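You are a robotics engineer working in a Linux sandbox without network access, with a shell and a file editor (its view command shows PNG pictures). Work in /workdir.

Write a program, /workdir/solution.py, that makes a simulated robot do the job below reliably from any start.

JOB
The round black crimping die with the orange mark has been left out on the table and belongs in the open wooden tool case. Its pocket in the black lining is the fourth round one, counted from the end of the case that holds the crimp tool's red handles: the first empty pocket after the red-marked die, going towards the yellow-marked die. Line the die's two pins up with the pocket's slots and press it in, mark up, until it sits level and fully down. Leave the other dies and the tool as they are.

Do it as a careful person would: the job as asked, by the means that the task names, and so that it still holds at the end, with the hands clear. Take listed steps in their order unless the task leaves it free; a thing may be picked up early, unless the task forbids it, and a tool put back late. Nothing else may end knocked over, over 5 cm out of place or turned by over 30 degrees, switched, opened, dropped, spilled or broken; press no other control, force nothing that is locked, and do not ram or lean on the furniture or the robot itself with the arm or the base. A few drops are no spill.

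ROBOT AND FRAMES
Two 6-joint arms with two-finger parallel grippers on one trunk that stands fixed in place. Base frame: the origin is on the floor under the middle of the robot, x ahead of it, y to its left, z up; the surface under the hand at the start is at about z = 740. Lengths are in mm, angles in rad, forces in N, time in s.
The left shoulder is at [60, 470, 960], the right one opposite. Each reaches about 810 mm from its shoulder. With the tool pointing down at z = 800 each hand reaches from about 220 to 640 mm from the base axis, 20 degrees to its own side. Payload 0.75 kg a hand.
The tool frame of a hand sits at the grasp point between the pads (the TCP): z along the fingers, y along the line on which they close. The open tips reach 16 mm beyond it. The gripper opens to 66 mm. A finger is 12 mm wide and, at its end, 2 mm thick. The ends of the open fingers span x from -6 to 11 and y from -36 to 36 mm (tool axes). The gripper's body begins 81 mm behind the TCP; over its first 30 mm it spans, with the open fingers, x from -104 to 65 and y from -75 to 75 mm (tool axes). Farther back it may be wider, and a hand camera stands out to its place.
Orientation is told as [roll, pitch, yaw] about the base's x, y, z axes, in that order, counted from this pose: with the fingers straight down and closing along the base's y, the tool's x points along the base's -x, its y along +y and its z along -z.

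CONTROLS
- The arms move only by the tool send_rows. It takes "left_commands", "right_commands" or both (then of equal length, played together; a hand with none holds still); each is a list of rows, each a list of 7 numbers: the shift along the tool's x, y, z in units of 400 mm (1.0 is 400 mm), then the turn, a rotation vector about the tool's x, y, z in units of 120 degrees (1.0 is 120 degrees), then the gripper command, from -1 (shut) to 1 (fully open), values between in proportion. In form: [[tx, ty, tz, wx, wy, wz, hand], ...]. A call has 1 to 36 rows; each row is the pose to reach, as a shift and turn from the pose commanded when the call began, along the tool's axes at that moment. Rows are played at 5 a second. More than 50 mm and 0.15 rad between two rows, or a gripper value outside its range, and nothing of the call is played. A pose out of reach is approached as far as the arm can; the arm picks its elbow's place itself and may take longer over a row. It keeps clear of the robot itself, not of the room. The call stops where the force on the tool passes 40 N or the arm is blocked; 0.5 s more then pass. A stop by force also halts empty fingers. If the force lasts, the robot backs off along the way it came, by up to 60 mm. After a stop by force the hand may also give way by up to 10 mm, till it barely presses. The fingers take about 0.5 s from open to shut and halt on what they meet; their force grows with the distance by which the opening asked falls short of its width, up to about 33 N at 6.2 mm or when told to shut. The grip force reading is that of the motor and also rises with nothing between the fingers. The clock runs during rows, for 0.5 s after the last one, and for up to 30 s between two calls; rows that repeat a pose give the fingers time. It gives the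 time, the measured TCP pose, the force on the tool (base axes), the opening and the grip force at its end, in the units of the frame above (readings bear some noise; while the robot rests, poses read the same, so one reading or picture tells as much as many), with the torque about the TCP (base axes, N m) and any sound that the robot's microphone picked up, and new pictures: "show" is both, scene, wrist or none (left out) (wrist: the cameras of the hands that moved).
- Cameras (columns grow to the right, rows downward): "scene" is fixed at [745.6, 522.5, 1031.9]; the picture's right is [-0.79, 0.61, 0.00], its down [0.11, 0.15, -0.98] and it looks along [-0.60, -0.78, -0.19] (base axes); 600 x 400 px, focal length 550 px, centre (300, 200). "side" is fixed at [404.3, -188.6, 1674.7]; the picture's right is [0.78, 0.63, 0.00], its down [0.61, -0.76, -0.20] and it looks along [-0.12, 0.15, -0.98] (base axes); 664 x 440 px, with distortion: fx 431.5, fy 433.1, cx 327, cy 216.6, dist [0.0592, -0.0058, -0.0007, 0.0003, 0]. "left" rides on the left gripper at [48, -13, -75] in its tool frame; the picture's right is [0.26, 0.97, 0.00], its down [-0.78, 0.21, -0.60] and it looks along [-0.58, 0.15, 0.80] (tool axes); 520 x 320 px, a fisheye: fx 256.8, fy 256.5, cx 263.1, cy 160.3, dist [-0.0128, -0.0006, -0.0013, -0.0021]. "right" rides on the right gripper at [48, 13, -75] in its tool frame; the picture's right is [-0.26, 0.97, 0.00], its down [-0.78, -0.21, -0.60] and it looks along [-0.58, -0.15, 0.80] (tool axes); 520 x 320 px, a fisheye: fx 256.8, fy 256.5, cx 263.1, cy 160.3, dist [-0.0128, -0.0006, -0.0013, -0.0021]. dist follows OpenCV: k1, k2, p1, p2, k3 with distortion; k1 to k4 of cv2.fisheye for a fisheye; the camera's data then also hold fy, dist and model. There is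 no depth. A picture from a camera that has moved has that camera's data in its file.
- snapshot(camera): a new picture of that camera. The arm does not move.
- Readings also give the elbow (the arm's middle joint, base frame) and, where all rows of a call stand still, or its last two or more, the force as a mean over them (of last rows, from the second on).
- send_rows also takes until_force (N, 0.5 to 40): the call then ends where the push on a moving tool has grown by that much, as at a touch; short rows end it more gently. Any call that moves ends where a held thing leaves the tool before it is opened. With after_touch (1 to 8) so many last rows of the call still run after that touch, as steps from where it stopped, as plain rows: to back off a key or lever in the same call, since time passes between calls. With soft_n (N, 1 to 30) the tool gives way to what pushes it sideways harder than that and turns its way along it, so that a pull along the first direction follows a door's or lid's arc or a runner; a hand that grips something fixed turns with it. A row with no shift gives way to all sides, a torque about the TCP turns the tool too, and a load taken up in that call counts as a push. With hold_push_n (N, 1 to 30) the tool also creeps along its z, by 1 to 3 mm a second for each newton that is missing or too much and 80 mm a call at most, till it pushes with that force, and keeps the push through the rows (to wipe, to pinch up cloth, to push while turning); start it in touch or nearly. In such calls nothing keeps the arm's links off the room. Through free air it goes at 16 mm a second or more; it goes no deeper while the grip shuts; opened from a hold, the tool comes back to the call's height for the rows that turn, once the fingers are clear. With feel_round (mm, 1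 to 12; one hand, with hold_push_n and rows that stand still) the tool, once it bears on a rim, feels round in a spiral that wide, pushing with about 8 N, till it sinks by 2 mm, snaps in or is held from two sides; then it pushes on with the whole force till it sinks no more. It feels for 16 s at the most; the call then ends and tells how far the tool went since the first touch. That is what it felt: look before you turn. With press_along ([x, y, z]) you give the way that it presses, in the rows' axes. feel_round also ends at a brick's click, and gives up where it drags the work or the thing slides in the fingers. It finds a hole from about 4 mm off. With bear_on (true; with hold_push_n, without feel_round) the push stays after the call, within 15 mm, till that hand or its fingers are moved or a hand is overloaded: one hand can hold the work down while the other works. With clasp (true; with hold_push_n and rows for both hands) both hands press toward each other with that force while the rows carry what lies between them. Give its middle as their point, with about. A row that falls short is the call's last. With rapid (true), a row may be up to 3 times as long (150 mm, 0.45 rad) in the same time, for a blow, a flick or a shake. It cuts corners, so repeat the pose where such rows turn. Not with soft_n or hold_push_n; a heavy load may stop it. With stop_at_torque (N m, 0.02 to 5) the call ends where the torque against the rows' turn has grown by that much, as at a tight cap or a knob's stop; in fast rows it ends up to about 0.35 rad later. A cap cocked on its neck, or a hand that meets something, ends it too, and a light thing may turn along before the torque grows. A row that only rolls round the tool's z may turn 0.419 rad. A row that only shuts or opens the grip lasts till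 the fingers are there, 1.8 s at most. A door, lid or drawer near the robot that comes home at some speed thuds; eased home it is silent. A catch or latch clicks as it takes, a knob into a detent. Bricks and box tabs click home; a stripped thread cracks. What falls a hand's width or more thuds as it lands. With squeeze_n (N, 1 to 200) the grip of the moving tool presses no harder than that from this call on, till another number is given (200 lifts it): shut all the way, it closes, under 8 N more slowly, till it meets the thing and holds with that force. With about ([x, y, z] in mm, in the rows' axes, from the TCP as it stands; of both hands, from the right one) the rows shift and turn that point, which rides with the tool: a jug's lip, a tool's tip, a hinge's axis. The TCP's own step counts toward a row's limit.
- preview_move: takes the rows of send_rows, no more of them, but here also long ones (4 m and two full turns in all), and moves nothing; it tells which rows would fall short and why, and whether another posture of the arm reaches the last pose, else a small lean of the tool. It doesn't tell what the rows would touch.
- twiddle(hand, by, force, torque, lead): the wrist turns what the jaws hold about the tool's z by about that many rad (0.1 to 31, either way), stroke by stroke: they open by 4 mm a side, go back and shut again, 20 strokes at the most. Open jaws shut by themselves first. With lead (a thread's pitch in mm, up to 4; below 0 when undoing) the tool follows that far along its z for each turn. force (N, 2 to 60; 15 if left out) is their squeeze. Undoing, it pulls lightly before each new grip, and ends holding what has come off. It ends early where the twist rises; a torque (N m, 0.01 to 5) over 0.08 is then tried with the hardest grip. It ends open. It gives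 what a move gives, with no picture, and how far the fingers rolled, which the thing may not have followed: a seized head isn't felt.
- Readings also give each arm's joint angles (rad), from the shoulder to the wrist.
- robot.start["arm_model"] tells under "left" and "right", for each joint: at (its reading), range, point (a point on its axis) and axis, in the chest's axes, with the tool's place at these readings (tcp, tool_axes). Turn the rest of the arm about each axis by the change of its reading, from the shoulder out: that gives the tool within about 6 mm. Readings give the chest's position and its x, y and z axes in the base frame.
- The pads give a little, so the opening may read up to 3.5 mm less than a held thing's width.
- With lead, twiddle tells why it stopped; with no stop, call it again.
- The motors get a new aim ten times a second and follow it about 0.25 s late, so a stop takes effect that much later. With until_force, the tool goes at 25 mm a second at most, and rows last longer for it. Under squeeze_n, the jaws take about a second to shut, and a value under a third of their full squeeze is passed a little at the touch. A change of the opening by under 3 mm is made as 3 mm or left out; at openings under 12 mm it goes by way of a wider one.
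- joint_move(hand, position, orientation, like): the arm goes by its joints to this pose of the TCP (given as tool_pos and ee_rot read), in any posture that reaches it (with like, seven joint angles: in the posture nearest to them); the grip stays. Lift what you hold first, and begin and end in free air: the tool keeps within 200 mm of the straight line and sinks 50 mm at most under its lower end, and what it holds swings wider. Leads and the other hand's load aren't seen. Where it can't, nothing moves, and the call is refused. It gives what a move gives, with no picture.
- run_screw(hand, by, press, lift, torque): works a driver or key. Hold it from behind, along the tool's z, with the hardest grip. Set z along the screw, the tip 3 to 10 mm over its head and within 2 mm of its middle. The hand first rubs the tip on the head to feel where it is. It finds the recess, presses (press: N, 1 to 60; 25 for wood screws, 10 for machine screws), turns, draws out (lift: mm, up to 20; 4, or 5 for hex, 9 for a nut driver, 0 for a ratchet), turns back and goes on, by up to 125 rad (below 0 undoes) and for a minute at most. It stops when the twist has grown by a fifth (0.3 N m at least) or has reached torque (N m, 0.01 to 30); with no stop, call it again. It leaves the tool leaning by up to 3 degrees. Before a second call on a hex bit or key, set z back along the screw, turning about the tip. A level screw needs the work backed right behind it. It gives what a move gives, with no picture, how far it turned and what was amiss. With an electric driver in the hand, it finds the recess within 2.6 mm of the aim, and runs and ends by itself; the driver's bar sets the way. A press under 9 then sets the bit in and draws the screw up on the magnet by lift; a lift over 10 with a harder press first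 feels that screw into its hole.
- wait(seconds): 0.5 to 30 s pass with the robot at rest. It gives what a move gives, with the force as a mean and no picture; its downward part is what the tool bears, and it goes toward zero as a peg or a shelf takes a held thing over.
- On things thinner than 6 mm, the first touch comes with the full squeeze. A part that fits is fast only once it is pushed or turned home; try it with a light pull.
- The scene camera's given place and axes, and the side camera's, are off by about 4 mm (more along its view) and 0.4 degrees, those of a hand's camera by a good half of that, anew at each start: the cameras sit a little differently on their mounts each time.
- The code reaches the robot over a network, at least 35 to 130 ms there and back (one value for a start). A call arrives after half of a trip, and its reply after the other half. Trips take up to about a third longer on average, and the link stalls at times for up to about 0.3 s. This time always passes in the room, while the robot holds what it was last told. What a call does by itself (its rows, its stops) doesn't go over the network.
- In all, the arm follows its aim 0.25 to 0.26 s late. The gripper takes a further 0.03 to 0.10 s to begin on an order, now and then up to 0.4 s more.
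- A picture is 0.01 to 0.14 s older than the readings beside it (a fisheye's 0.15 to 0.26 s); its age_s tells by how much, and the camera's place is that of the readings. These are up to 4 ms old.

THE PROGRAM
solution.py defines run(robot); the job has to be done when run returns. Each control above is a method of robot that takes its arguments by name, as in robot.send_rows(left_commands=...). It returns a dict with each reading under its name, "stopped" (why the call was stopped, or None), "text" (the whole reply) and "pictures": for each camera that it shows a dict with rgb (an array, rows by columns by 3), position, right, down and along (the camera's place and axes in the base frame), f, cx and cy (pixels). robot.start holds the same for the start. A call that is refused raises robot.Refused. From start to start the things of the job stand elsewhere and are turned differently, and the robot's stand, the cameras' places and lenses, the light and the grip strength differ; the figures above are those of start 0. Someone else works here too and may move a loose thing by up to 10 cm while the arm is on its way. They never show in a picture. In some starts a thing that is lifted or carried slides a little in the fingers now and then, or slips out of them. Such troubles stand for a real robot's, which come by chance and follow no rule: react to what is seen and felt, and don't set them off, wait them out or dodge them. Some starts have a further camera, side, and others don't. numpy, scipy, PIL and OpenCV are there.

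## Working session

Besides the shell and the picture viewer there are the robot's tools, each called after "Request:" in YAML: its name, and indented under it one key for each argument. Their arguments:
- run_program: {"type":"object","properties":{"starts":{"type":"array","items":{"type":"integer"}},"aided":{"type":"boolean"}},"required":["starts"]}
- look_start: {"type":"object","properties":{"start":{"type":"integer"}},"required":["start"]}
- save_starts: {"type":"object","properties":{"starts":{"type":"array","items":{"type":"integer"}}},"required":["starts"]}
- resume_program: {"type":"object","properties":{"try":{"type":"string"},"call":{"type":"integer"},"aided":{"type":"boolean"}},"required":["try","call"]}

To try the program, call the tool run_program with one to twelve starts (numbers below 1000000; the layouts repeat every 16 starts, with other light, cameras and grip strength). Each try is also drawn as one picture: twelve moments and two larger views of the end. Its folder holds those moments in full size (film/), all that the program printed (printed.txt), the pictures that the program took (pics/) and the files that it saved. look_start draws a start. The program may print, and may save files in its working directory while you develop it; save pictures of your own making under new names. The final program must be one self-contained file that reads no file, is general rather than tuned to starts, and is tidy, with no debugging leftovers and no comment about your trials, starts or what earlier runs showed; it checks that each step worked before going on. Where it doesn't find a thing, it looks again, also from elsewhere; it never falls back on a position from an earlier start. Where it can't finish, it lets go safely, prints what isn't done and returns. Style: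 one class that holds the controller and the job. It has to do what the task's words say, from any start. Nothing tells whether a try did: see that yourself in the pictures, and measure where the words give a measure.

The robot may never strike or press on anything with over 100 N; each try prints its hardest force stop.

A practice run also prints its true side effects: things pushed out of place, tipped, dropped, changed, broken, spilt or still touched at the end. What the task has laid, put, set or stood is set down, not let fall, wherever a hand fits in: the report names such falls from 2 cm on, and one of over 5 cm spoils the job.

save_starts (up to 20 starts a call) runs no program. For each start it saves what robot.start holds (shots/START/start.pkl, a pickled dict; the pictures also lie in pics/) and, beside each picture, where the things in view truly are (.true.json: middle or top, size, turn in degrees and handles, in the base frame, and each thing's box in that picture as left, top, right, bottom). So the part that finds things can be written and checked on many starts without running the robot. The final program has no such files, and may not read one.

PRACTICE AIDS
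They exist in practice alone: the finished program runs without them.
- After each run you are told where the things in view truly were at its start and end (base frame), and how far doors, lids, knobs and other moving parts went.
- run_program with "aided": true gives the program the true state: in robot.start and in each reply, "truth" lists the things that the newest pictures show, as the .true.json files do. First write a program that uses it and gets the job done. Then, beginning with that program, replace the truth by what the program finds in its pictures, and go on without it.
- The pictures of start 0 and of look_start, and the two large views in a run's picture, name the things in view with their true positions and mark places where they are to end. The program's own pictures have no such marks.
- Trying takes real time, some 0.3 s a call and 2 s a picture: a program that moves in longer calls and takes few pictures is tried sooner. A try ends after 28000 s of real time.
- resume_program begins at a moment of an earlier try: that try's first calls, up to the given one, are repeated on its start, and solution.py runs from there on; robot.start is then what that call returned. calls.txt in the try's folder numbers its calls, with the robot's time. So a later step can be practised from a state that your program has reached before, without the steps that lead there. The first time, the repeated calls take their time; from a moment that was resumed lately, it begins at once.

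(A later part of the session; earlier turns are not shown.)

View /workdir/pics/all_side.png

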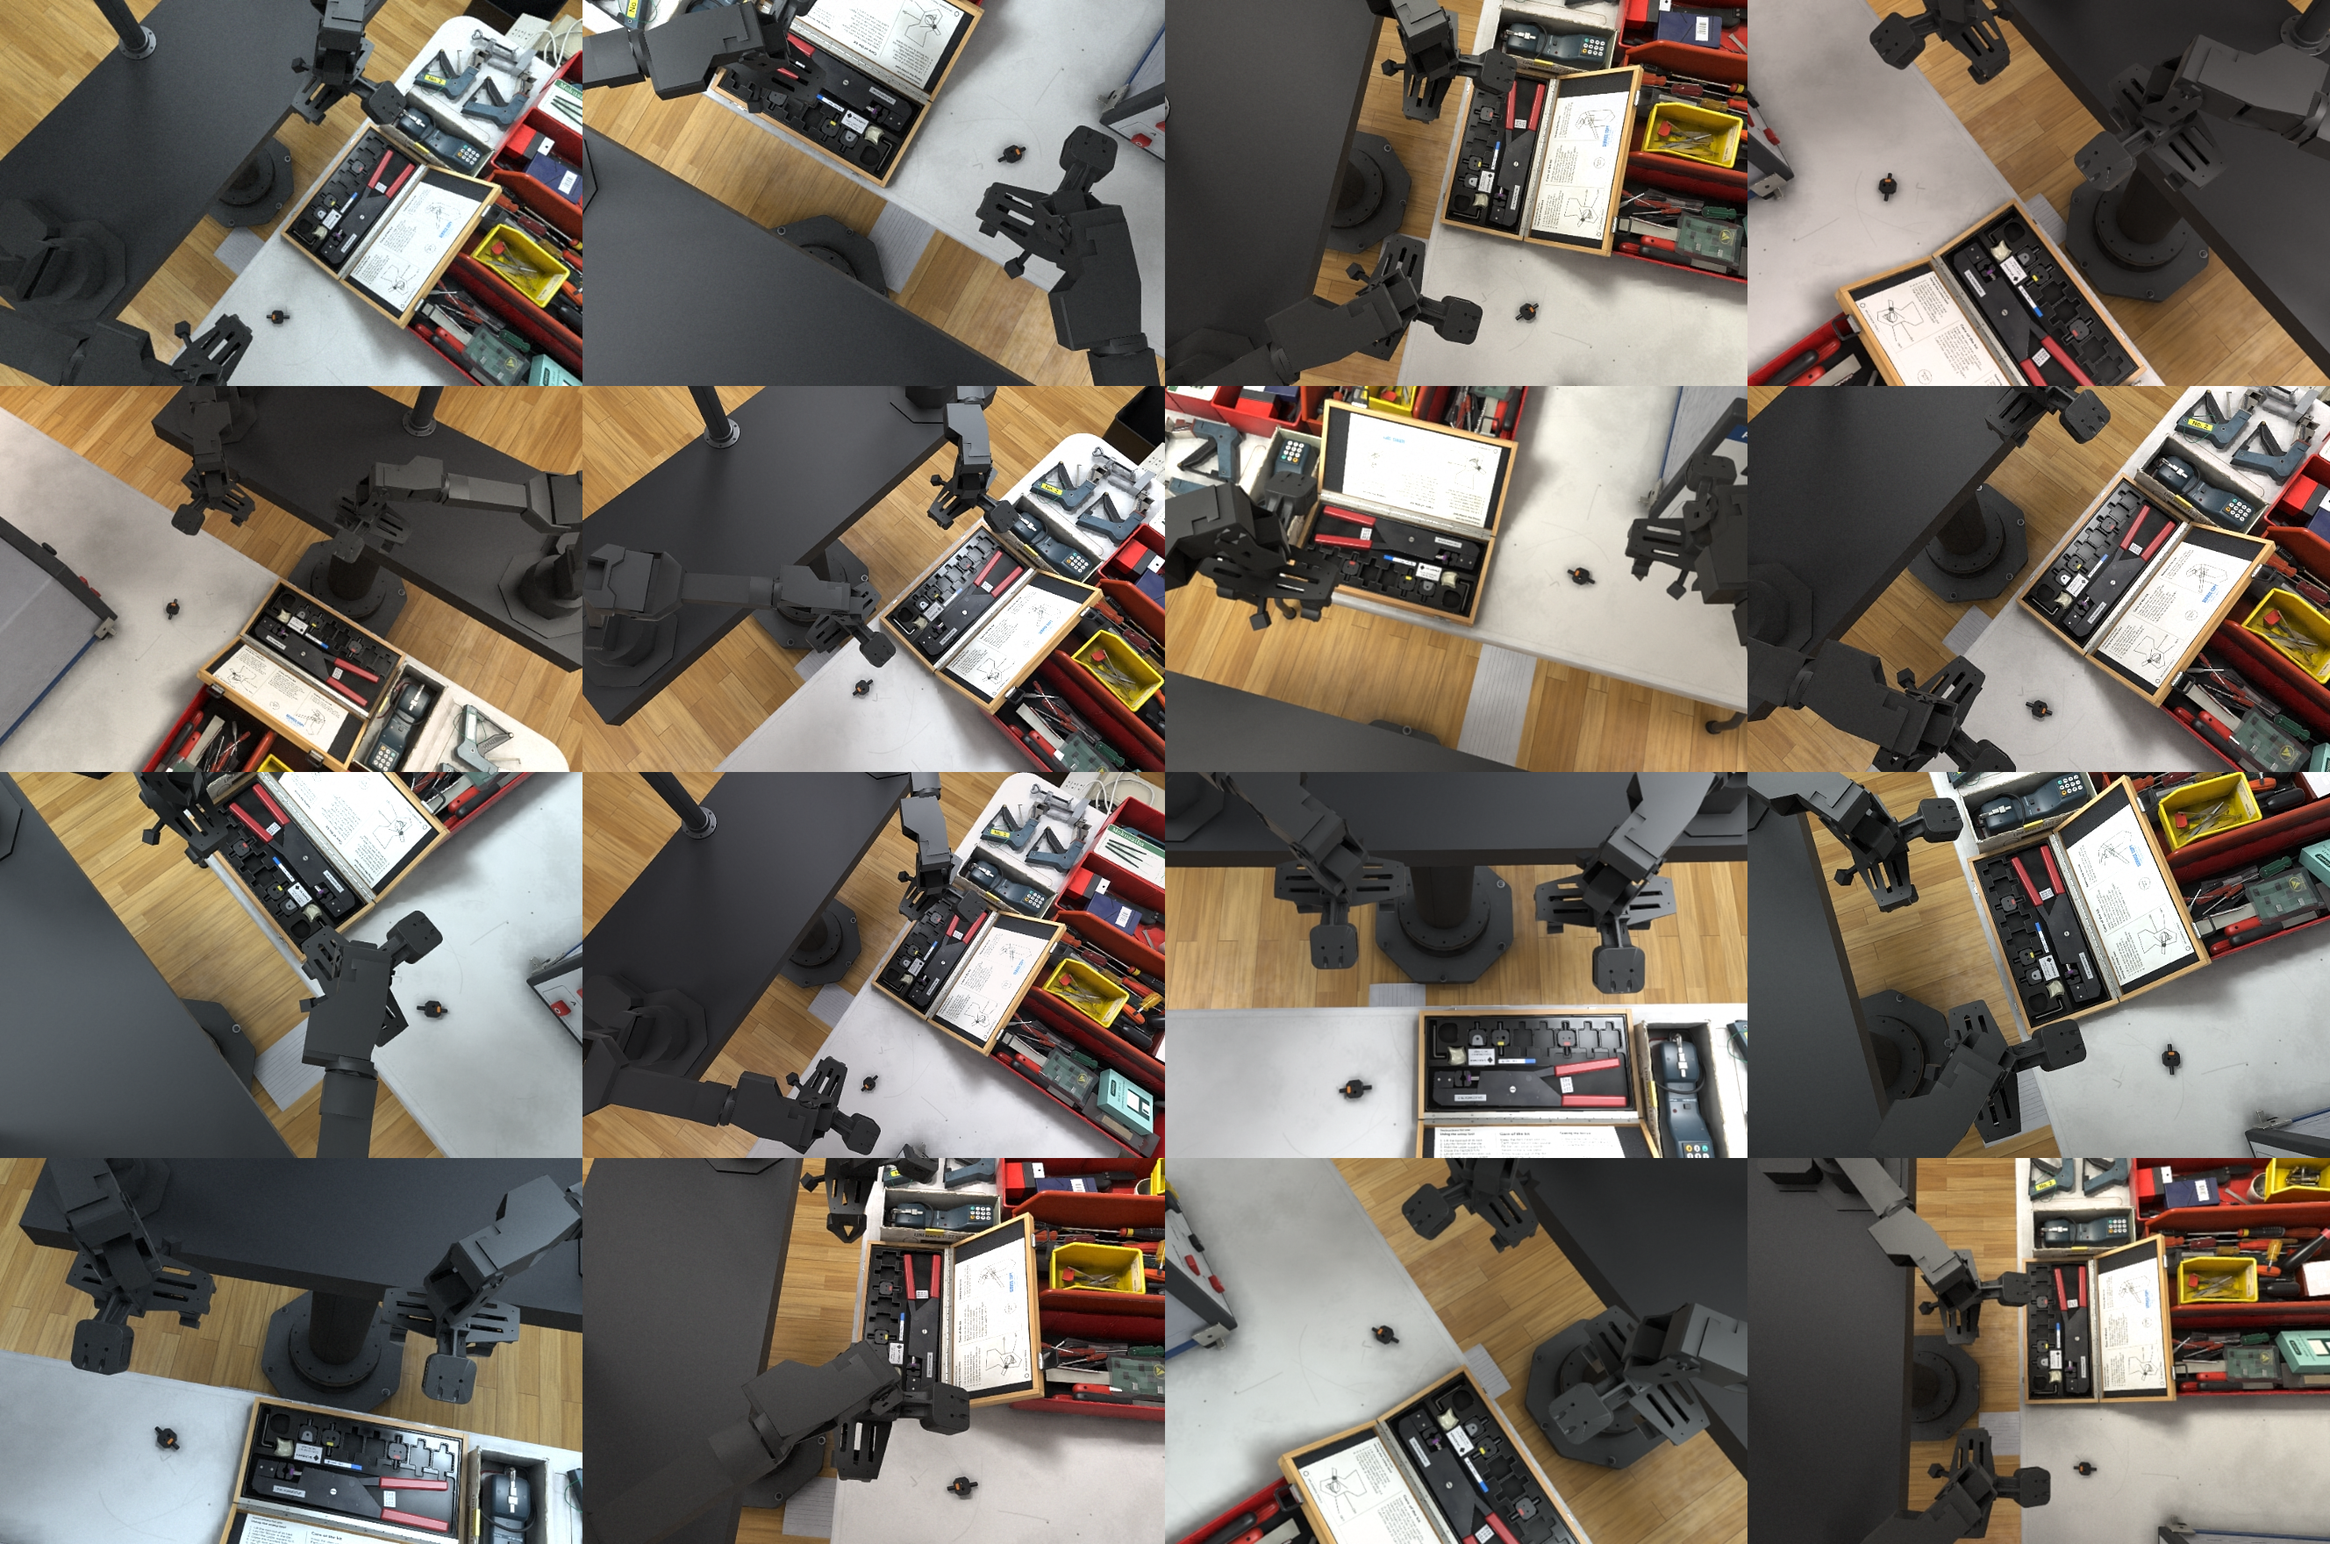

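View /workdir/pics/all_right.png

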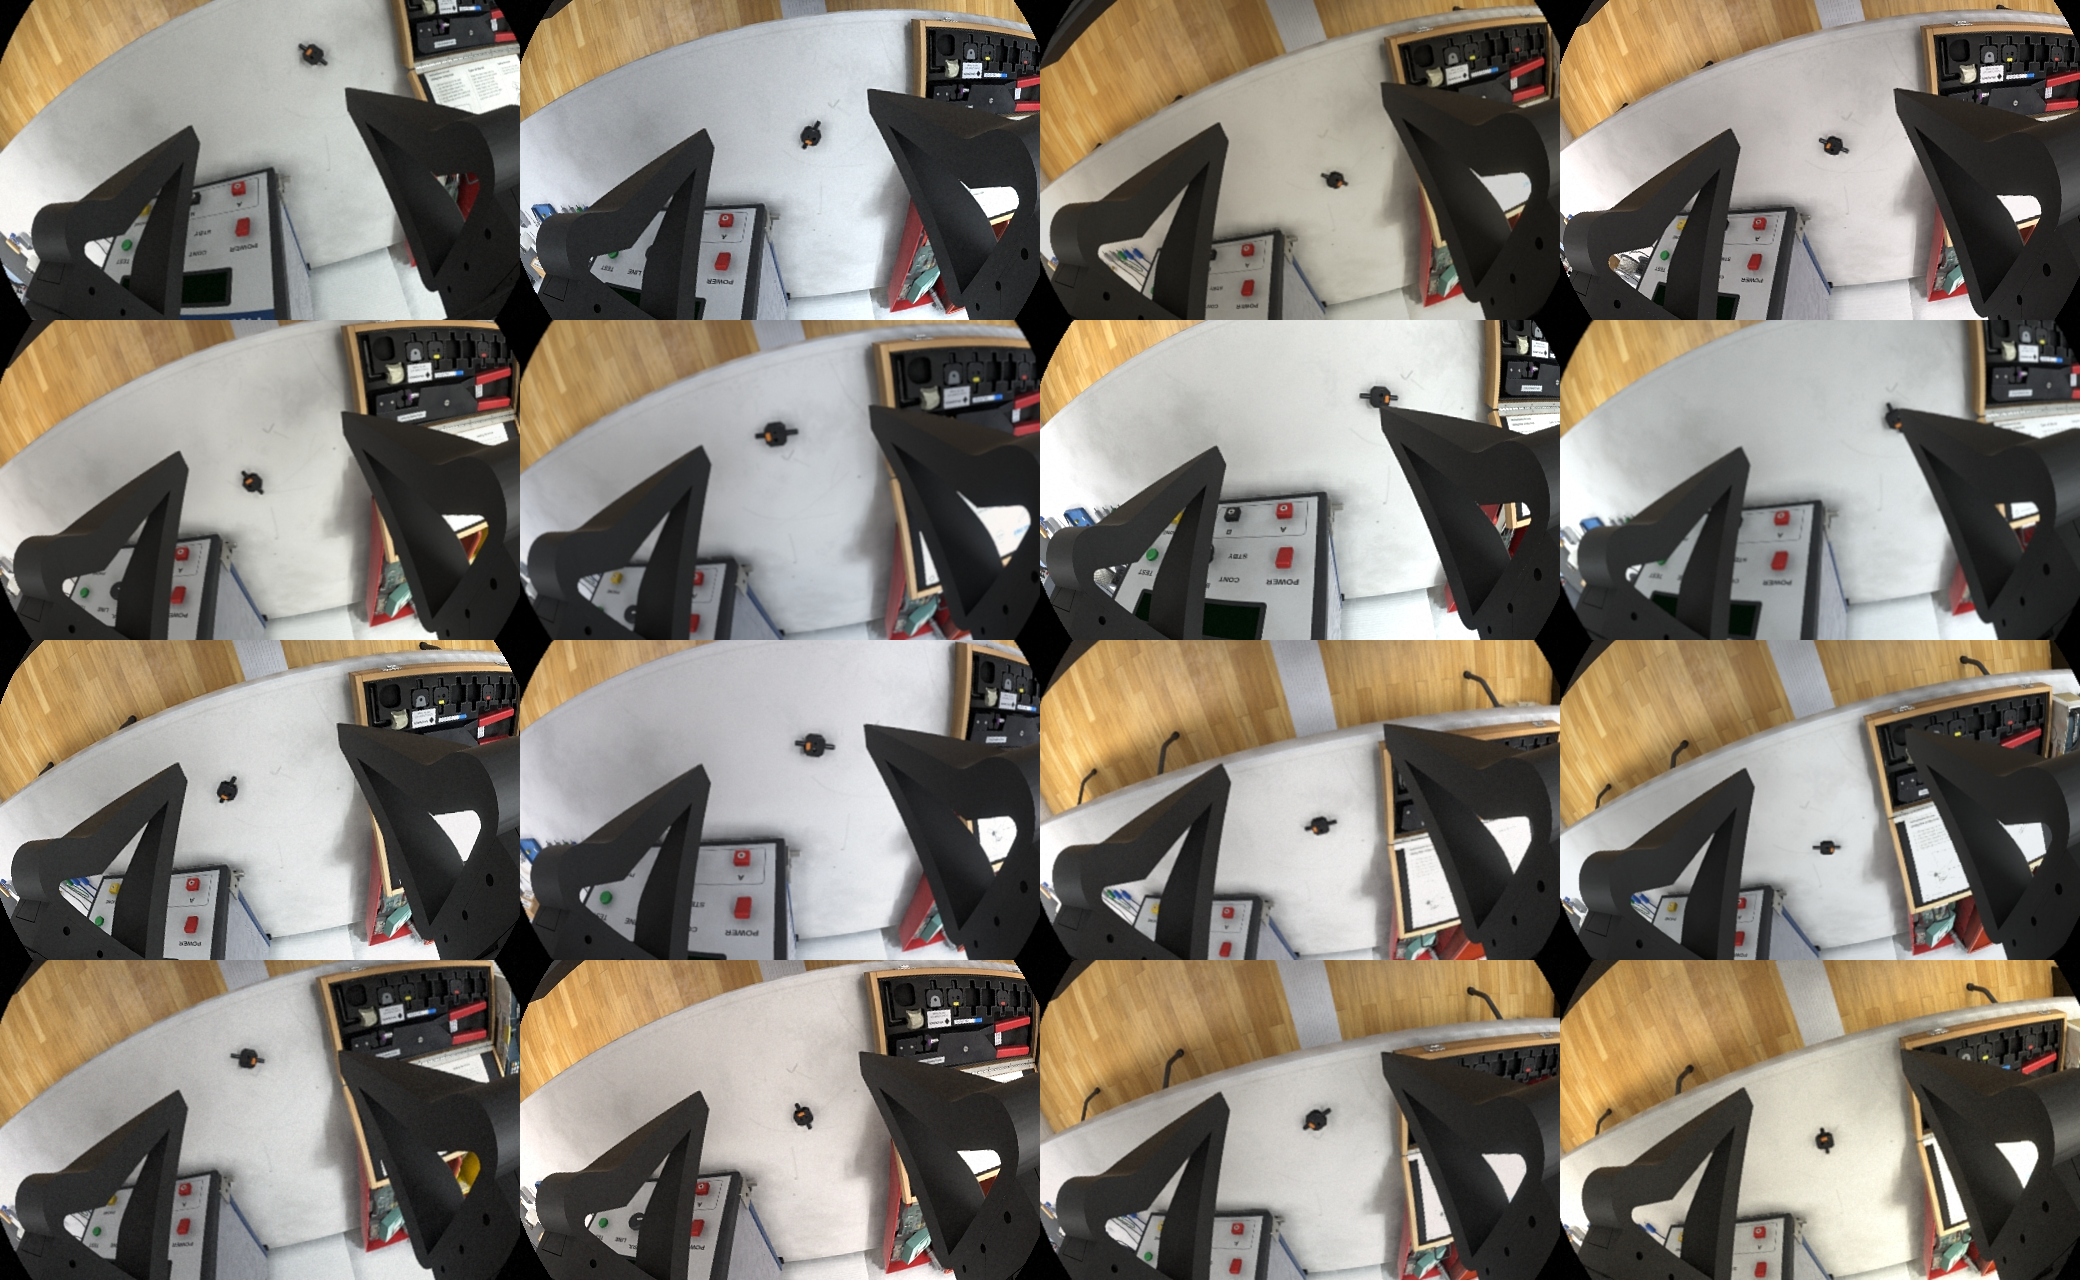

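View /workdir/pics/all_left.png

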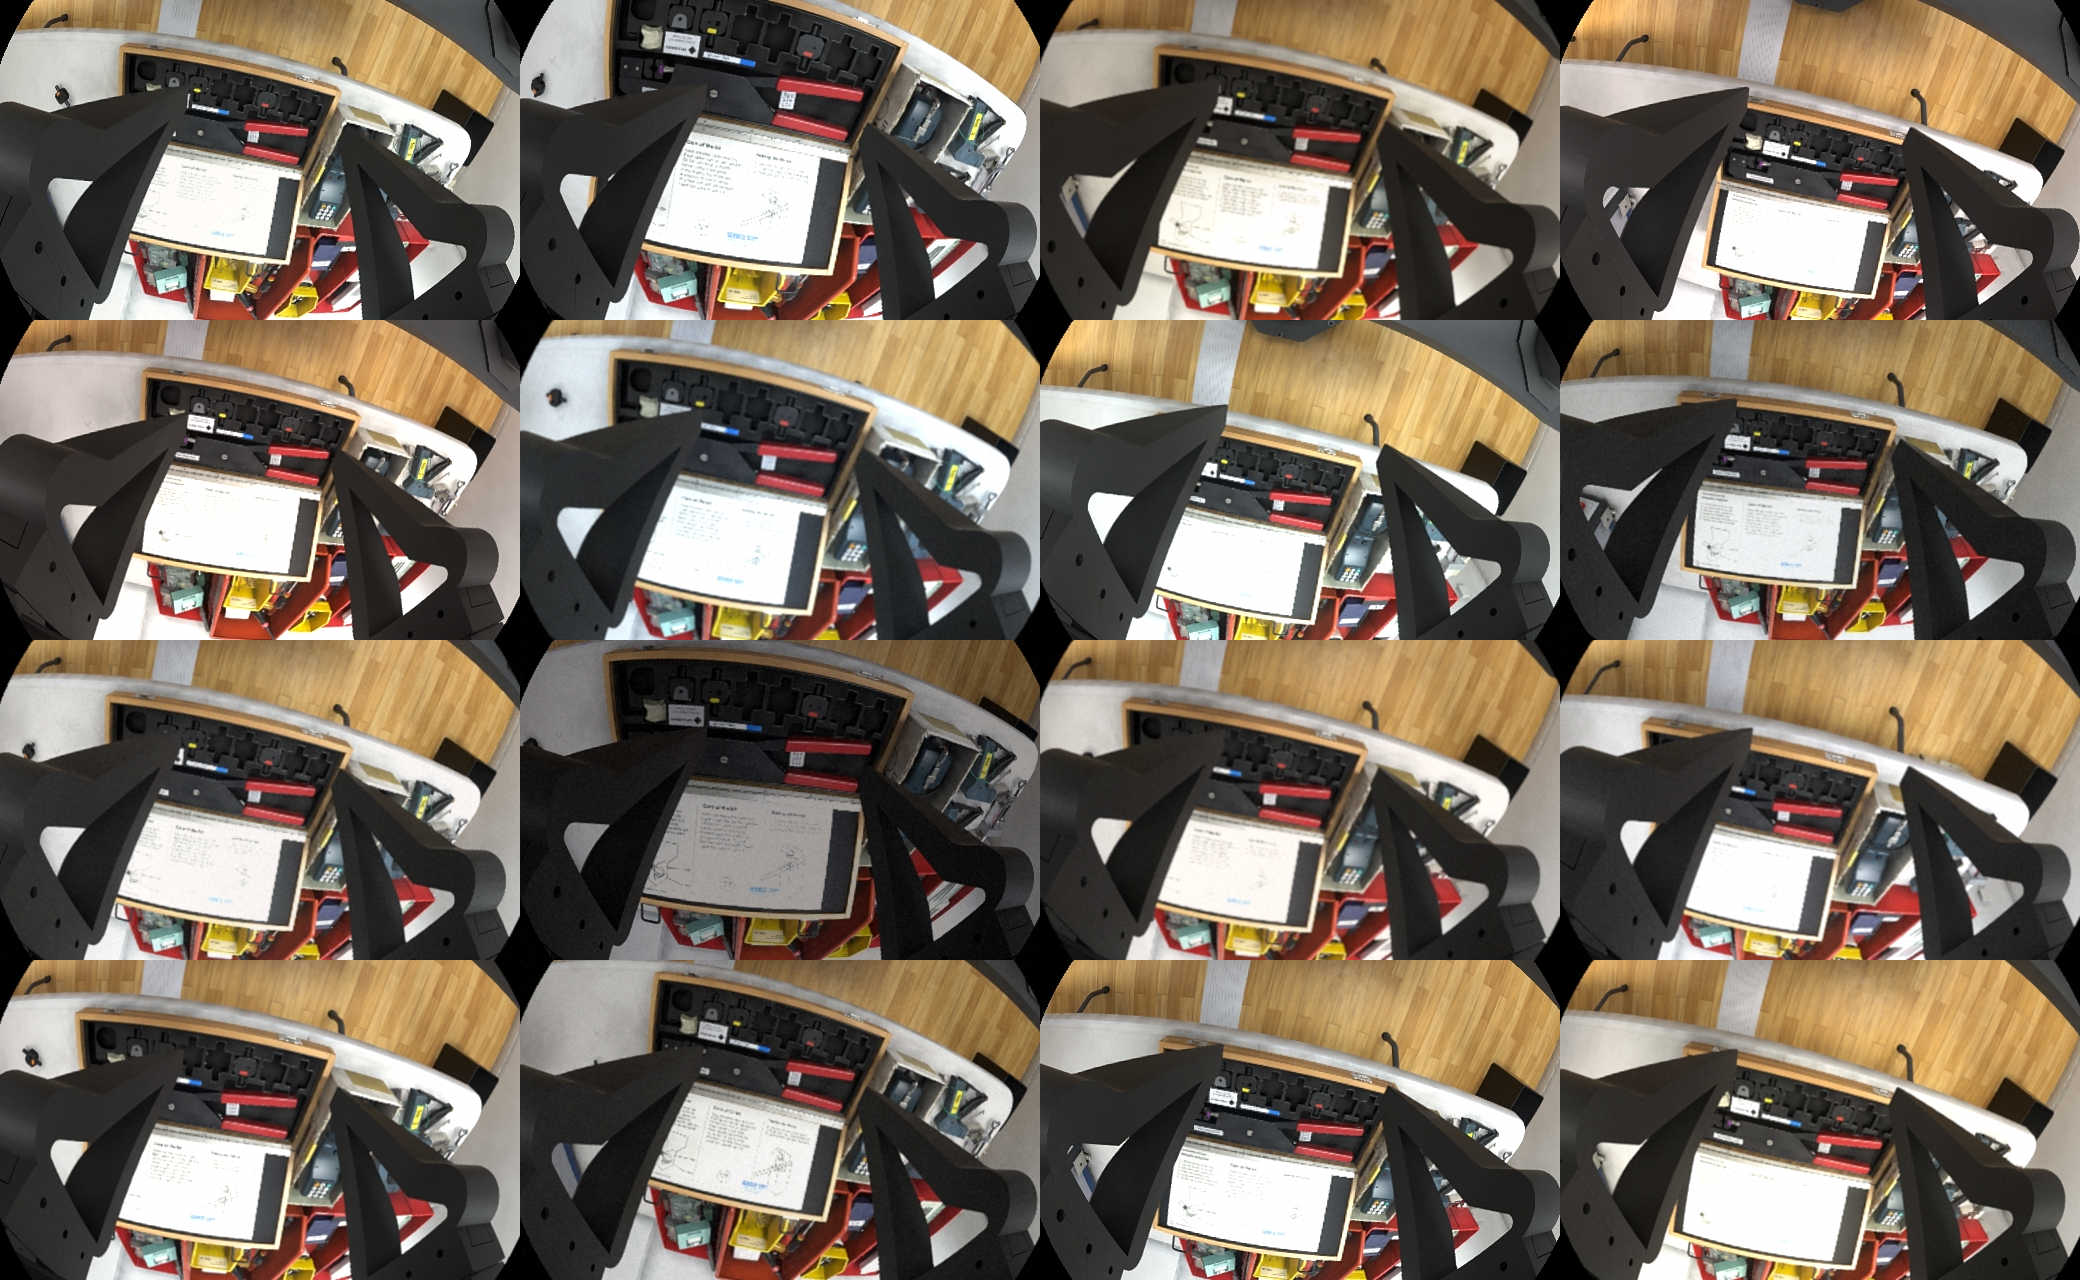

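```bash
cd /workdir; mkdir -p dev; cat > dev/base.py <<'E'
import pickle, time
import numpy as np, cv2
from scipy.spatial.transform import Rotation as Rot
R0=np.diag([-1.,1,-1])
def rmat(rpy): return Rot.from_euler('xyz',rpy).as_matrix()@R0
def rpy(R): return Rot.from_matrix(R@R0).as_euler('xyz')
class Dev:
    def __init__(s,robot):
        s.r=robot; s.last=robot.start; s.grip={'left':1.,'right':1.}; s.log=[]; s.truth={}
        s.note(robot.start,'start')
    def note(s,rep,tag):
        for t in rep.get('truth',[]) or []: s.truth[t['name']]=t
        if 'left_tool_pos' in rep: s.last=rep
        s.log.append((tag,{k:v for k,v in rep.items()}))
        return rep
    def pose(s,h): return np.array(s.last[h+'_tool_pos'],float), rmat(s.last[h+'_ee_rot'])
    def rel(s,h,dp,dR=None,grip=None,step=30,astep=0.12,hold=0,tag='',**kw):
        p,R=s.pose(h)
        t=R.T@np.asarray(dp,float)
        w=np.zeros(3) if dR is None else R.T@Rot.from_matrix(dR).as_rotvec()
        n=int(max(1,np.ceil(np.linalg.norm(t)/step),np.ceil(np.linalg.norm(w)/astep)))
        if grip is not None: s.grip[h]=grip
        rows=[[*(t*k/n/400),*(w*k/n/np.radians(120)),s.grip[h]] for k in range(1,n+1)]
        rows+=[rows[-1]]*hold
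        rows=[[float(v) for v in r] for r in rows]
        return s.note(s.r.send_rows(**{h+'_commands':rows},**kw),tag)
    def go(s,h,p,R,it=1,**kw):
        for i in range(it):
            p0,R1=s.pose(h)
            rep=s.rel(h,np.asarray(p)-p0,R@R1.T,**kw)
            p1,R2=s.pose(h)
            print(h,'go',np.round(p,1),'err',np.round(p1-p,1),np.round(np.degrees(Rot.from_matrix(R2@R.T).as_rotvec()),2),'F',rep[h+'_ft_force'],rep['stopped'],rep['time'])
        return rep
    def snap(s,c,tag=''):
        return s.note(s.r.snapshot(camera=c),tag)
    def save(s): pickle.dump(s.log,open('log.pkl','wb'))
E
cat > dev/e1.py <<'E'
def run(robot):
    d=Dev(robot)
    try:
        P=np.array(d.truth['fourth die pocket']['top']); D=np.array(d.truth['orange marked die']['centre'])
        I=rmat([0,0,0])
        for dz,dx,dy in [(150,0,0),(80,0,0),(45,0,0),(45,-40,0),(45,0,-60),(45,0,-120),(45,0,60)]:
            d.go('left',P+[dx,dy,dz],I,it=2); r=d.snap('left')
        print(r['text']); print(r.keys())
        d.go('left',P+[0,0,50],rmat([0,0.5,0]),it=2); d.snap('left')
        d.go('left',P+[0,50,150],I,it=1)
        for dz in [150,80,40,25]:
            d.go('right',D+[0,0,dz],I,it=2); d.snap('right')
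        d.go('right',D+[0,0,40],rmat([0,0,0.65]),it=2); d.snap('right')
        r=d.go('right',D+[0,0,40],rmat([0,-0.4,0]),it=2); d.snap('right')
        print(r['text'])
    finally: d.save()
E
cat dev/base.py dev/e1.py > solution.py
```

```text
(no output)
```

Request:
run_program:
  starts: [0]
  aided: true

```text
start 0: the program ran to its end; ended at 34 s after 43 calls; force stops 0; side effects: crimp case was pushed out of place; picture: runs/002_start0/film.png
truly, at the start (base frame, mm): orange marked die middle [461.0, -288.0, 746.0], turned -53.0 degrees; fourth die pocket top [390.0, 77.0, 751.0], turned -90.0 degrees; test set power switch middle [631.0, -466.0, 889.0], turned to -14.0 degrees (shut -14.0, open 14.0); red marked die middle [391.0, 113.0, 757.0], turned -90.0 degrees; yellow marked die middle [390.0, 2.0, 757.0], turned -90.0 degrees; locator die middle [382.0, -37.0, 757.0], turned -90.0 degrees; crimp tool case middle [427.0, 44.0, 755.0], turned -90.0 degrees; crimp tool handle middle [439.0, 133.0, 759.0], turned to -0.0 degrees (shut 0.0, open 13.0); crimp gauge middle [466.0, 110.0, 753.0], turned -84.0 degrees; spare screw packet middle [417.0, -72.0, 757.0], turned -90.0 degrees; crimp tool middle [472.0, 45.0, 759.0], turned -90.0 degrees; crimp ram middle [455.0, -55.0, 758.0], slid to -0.0 (shut 0.0, open 4.0); small hex key middle [393.0, -102.0, 752.0], turned -90.0 degrees; test phone cord middle [425.0, 279.0, 769.0]; instruction sheet middle [586.0, 34.0, 824.0], its own corners [[642.0, -108.0, 876.0], [642.0, 176.0, 876.0], [530.0, 176.0, 772.0], [530.0, -108.0, 773.0]], 76% lying open; case lid middle [592.0, 44.0, 821.0], turned to 137.0 degrees (shut 0.0, open 137.0)
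truly, at the end (base frame, mm): orange marked die middle [461.0, -288.0, 746.0], turned -53.0 degrees; fourth die pocket top [377.0, 134.0, 751.0], turned -94.0 degrees; red marked die middle [380.0, 169.0, 757.0], turned -94.0 degrees; crimp tool case middle [411.0, 99.0, 755.0], turned -94.0 degrees; crimp tool handle middle [429.0, 185.0, 759.0], turned to -0.0 degrees (shut 0.0, open 13.0); yellow marked die middle [372.0, 61.0, 757.0], turned -93.0 degrees; crimp gauge middle [455.0, 159.0, 753.0], turned -88.0 degrees; crimp tool middle [456.0, 95.0, 759.0], turned -94.0 degrees; locator die middle [360.0, 20.0, 757.0], turned -95.0 degrees; crimp ram middle [432.0, -3.0, 758.0], slid to -0.0 (shut 0.0, open 4.0); instruction sheet middle [569.0, 76.0, 824.0], its own corners [[614.0, -69.0, 876.0], [635.0, 214.0, 876.0], [524.0, 222.0, 772.0], [502.0, -61.0, 773.0]], 76% lying open; spare screw packet middle [393.0, -18.0, 757.0], turned -94.0 degrees; case lid middle [576.0, 87.0, 821.0], turned to 137.0 degrees (shut 0.0, open 137.0); small hex key middle [367.0, -47.0, 752.0], turned -93.0 degrees; red jumper wire middle [431.0, 310.0, 745.0]; test phone cord middle [426.0, 329.0, 770.0]
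truly, parts that move: test set power switch turns from -14 (shut) to 14 (open) degrees: -14 at the start, -14 to -14 on the way, -14 at the end; crimp tool handle turns from 0 (shut) to 13 (open) degrees: -0 at the start, -0 to -0 on the way, -0 at the end; crimp ram slides from 0 (shut) to 4 (open) mm: -0 at the start, -0 to -0 on the way, -0 at the end; case lid turns from 0 (shut) to 137 (open) degrees: 137 at the start, 137 to 137 on the way, 137 at the end; second case latch turns from 0 (shut) to 110 (open) degrees: 84 at the start, 84 to 84 on the way, 84 at the end
5] None 12.8
left go [390. 137. 796.] err [ -5.8  -0.3 -14.6] [1.09 1.32 0.1 ] F [11.6, -12.4, -6.8] None 14.7
left go [390. 137. 796.] err [-0.4  1.5 -1.4] [-0.11  0.11  0.11] F [12.8, -12.7, -5.9] None 15.5
taken
dict_keys(['stopped', 'text', 'taken', 'truth', 'pictures'])
left go [390.  77. 801.] err [ 3.2 -2.4 16.5] [-0.92 -1.6  -0.43] F [-21.4, 18.0, 0.9] None 17.2
left go [390.  77. 801.] err [-0.1  0.1  1.2] [-0.   -0.11 -0.17] F [-20.7, 17.2, 3.0] None 18.0
left go [390. 127. 901.] err [  0.7   1.9 -15.9] [0.79 2.01 0.56] F [12.9, -12.3, -2.0] None 19.7
right go [ 461. -288.  896.] err [-2.2 -1.1  2.2] [-0.29  0.23  0.  ] F [-14.6, -6.7, -0.1] None 21.7
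right go [ 461. -288.  896.] err [-0.3  1.1 -0.3] [-0.   -0.11 -0.11] F [-14.4, -6.6, 0.2] None 22.5
right go [ 461. -288.  826.] err [5.4 2.4 5. ] [ 0.4  -0.86  0.  ] F [3.2, 1.5, 6.4] None 23.8
right go [ 461. -288.  826.] err [1.5 0.5 0.1] [ 0.23 -0.17  0.11] F [2.7, 1.9, 3.9] None 24.5
right go [ 461. -288.  786.] err [-1.  -0.6  0.6] [-0.    0.34  0.11] F [3.0, 2.5, 5.4] None 25.6
right go [ 461. -288.  786.] err [-0.4 -0.8 -1.1] [-0.06  0.11  0.  ] F [3.1, -0.2, 4.8] None 26.4
right go [ 461. -288.  771.] err [ 0.  -0.8 -0.4] [-0.06  0.23  0.  ] F [0.5, 0.8, 4.6] None 27.3
right go [ 461. -288.  771.] err [ 0.1  0.  -1.4] [-0.06  0.    0.  ] F [4.0, 2.0, 4.1] None 28.1
right go [ 461. -288.  786.] err [ -5.7  -2.6 -16.4] [-0.94  1.44 -0.52] F [8.4, 4.0, -8.7] None 29.9
right go [ 461. -288.  786.] err [-2.9 -0.2 -1.3] [-0.22  0.48  0.23] F [0.0, 1.0, -8.8] None 30.7
right go [ 461. -288.  786.] err [ 4.1 -0.3  4.3] [ 0.26 -0.57 -0.17] F [12.3, 6.8, -8.3] None 32.8
right go [ 461. -288.  786.] err [1.7 1.4 3.3] [ 0.11 -0.57  0.33] F [10.7, 5.9, -6.4] None 33.6
time: 33.6
left_tool_pos: [389.4, 129.3, 887.2]
left_ee_rot: [0.014, 0.027, 0.007]
left_ft_force: [7.7, -7.2, -2.7]
left_moment: [0.07, 0.16, 0.0]
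left_opening: 66.0
left_gripper_force: 0.1
left_joint angles: [0.798, 0.511, 0.0, 1.419, 0.01, 1.239, 0.801]
left_elbow: [199.1, 327.8, 1191.9]
right_tool_pos: [462.7, -286.6, 789.3]
right_ee_rot: [0.002, -0.41, 0.005]
right_ft_force: [10.7, 5.9, -6.4]
right_moment: [-0.13, 0.01, 0.01]
right_opening: 66.0
right_gripper_force: 0.1
right_joint angles: [0.515, 0.442, 0.0, 2.018, -0.56, 0.372, 1.002]
right_elbow: [218.9, -380.1, 1206.1]
right joints allow a turn about the tool's z of: [2.094, -4.014]
chest position: [-0.1, 0.2, 959.9]
chest axes: [[1.0, 0.0, 0.0], [0.0, 1.0, 0.0], [0.0, 0.0, 1.0]]
```

```bash
cd /workdir; ls runs/002_start0 runs/002_start0/pics; head -20 runs/002_start0/printed.txt; cat > dev/mont.py <<'E'
import sys,cv2,numpy as np
def mont(ims,cols,scale=1,gamma=1):
    out=[]
    for im in ims:
        if gamma!=1: im=(255*(im/255.)**gamma).astype(np.uint8)
        if scale!=1: im=cv2.resize(im,None,fx=scale,fy=scale,interpolation=cv2.INTER_CUBIC if scale>1 else cv2.INTER_AREA)
        out.append(im)
    h=max(i.shape[0] for i in out);w=max(i.shape[1] for i in out)
    rows=-(-len(out)//cols)
    M=np.zeros((h*rows,w*cols,3),np.uint8)
    for k,im in enumerate(out): M[k//cols*h:k//cols*h+im.shape[0],k%cols*w:k%cols*w+im.shape[1]]=im
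    return M
if __name__=='__main__':
    o,cols,scale,gamma=sys.argv[1],int(sys.argv[2]),float(sys.argv[3]),float(sys.argv[4])
    cv2.imwrite(o,mont([cv2.imread(f) for f in sys.argv[5:]],cols,scale,gamma))
E
python3 dev/mont.py pics/m.png 2 1.8 0.6 $(ls runs/002_start0/pics/*_left.png | sed -n '2,5p')
python3 dev/mont.py pics/m2.png 2 1.8 0.6 $(ls runs/002_start0/pics/*_right.png | sed -n '3,6p')
```

```text
runs/002_start0:
calls.txt
film
film.png
log.pkl
pics
printed.txt
solution.py

runs/002_start0/pics:
000_left.json
000_left.png
000_right.json
000_right.png
000_scene.json
000_scene.png
000_side.json
000_side.png
003_left.json
003_left.png
006_left.json
006_left.png
010_left.json
010_left.png
013_left.json
013_left.png
016_left.json
016_left.png
020_left.json
020_left.png
023_left.json
023_left.png
027_left.json
027_left.png
032_right.json
032_right.png
035_right.json
035_right.png
038_right.json
038_right.png
042_right.json
042_right.png
045_right.json
045_right.png
049_right.json
049_right.png
left go [390.  77. 901.] err [-1.9 -0.4  6.9] [-0.4   0.   -0.06] F [-4.5, 6.3, 2.5] None 2.0
left go [390.  77. 901.] err [-0.2 -0.3 -0.5] [-0.23  0.23 -0.11] F [-6.1, 7.2, 2.8] None 2.8
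left go [390.  77. 831.] err [ 2.9 -0.8  1.9] [-0.29 -0.57 -0.  ] F [2.5, -2.1, 4.8] None 4.1
left go [390.  77. 831.] err [ 2.  -0.2 -0.7] [-0.11 -0.4   0.11] F [2.4, -0.7, 4.6] None 4.9
left go [390.  77. 796.] err [-0.4  0.3  1. ] [0.23 0.4  0.23] F [2.5, -1.7, 4.9] None 6.0
left go [390.  77. 796.] err [-0.3  0.7 -1.6] [0.11 0.06 0.11] F [3.3, -2.7, 5.1] None 6.8
left go [350.  77. 796.] err [  3.1   7.  -15.9] [1.49 0.81 0.62] F [15.4, -15.7, -6.1] None 7.8
left go [350.  77. 796.] err [-4.1 -0.5 -2.8] [ 0.23  0.17 -0.4 ] F [11.0, -13.7, -7.8] None 8.6
left go [390.  17. 796.] err [-1.3 -3.2 18.4] [-1.49 -0.8  -0.47] F [-12.4, 18.4, 1.6] None 9.9
left go [390.  17. 796.] err [-1.3 -1.8  2.1] [-0.23 -0.11 -0.23] F [-6.5, 8.8, 4.5] None 10.7
left go [390. -43. 796.] err [ 0.8 11.6 -2.8] [0.23 0.12 0.23] F [-13.0, 21.5, 2.5] None 11.8
left go [390. -43. 796.] err [ 0.8  9.  -1.5] [ 0.   -0.11  0.17] F [3.5, -3.3, 2.5] None 12.8
left go [390. 137. 796.] err [ -5.8  -0.3 -14.6] [1.09 1.32 0.1 ] F [11.6, -12.4, -6.8] None 14.7
left go [390. 137. 796.] err [-0.4  1.5 -1.4] [-0.11  0.11  0.11] F [12.8, -12.7, -5.9] None 15.5
taken
dict_keys(['stopped', 'text', 'taken', 'truth', 'pictures'])
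left go [390.  77. 801.] err [ 3.2 -2.4 16.5] [-0.92 -1.6  -0.43] F [-21.4, 18.0, 0.9] None 17.2
left go [390.  77. 801.] err [-0.1  0.1  1.2] [-0.   -0.11 -0.17] F [-20.7, 17.2, 3.0] None 18.0
left go [390. 127. 901.] err [  0.7   1.9 -15.9] [0.79 2.01 0.56] F [12.9, -12.3, -2.0] None 19.7
right go [ 461. -288.  896.] err [-2.2 -1.1  2.2] [-0.29  0.23  0.  ] F [-14.6, -6.7, -0.1] None 21.7
```

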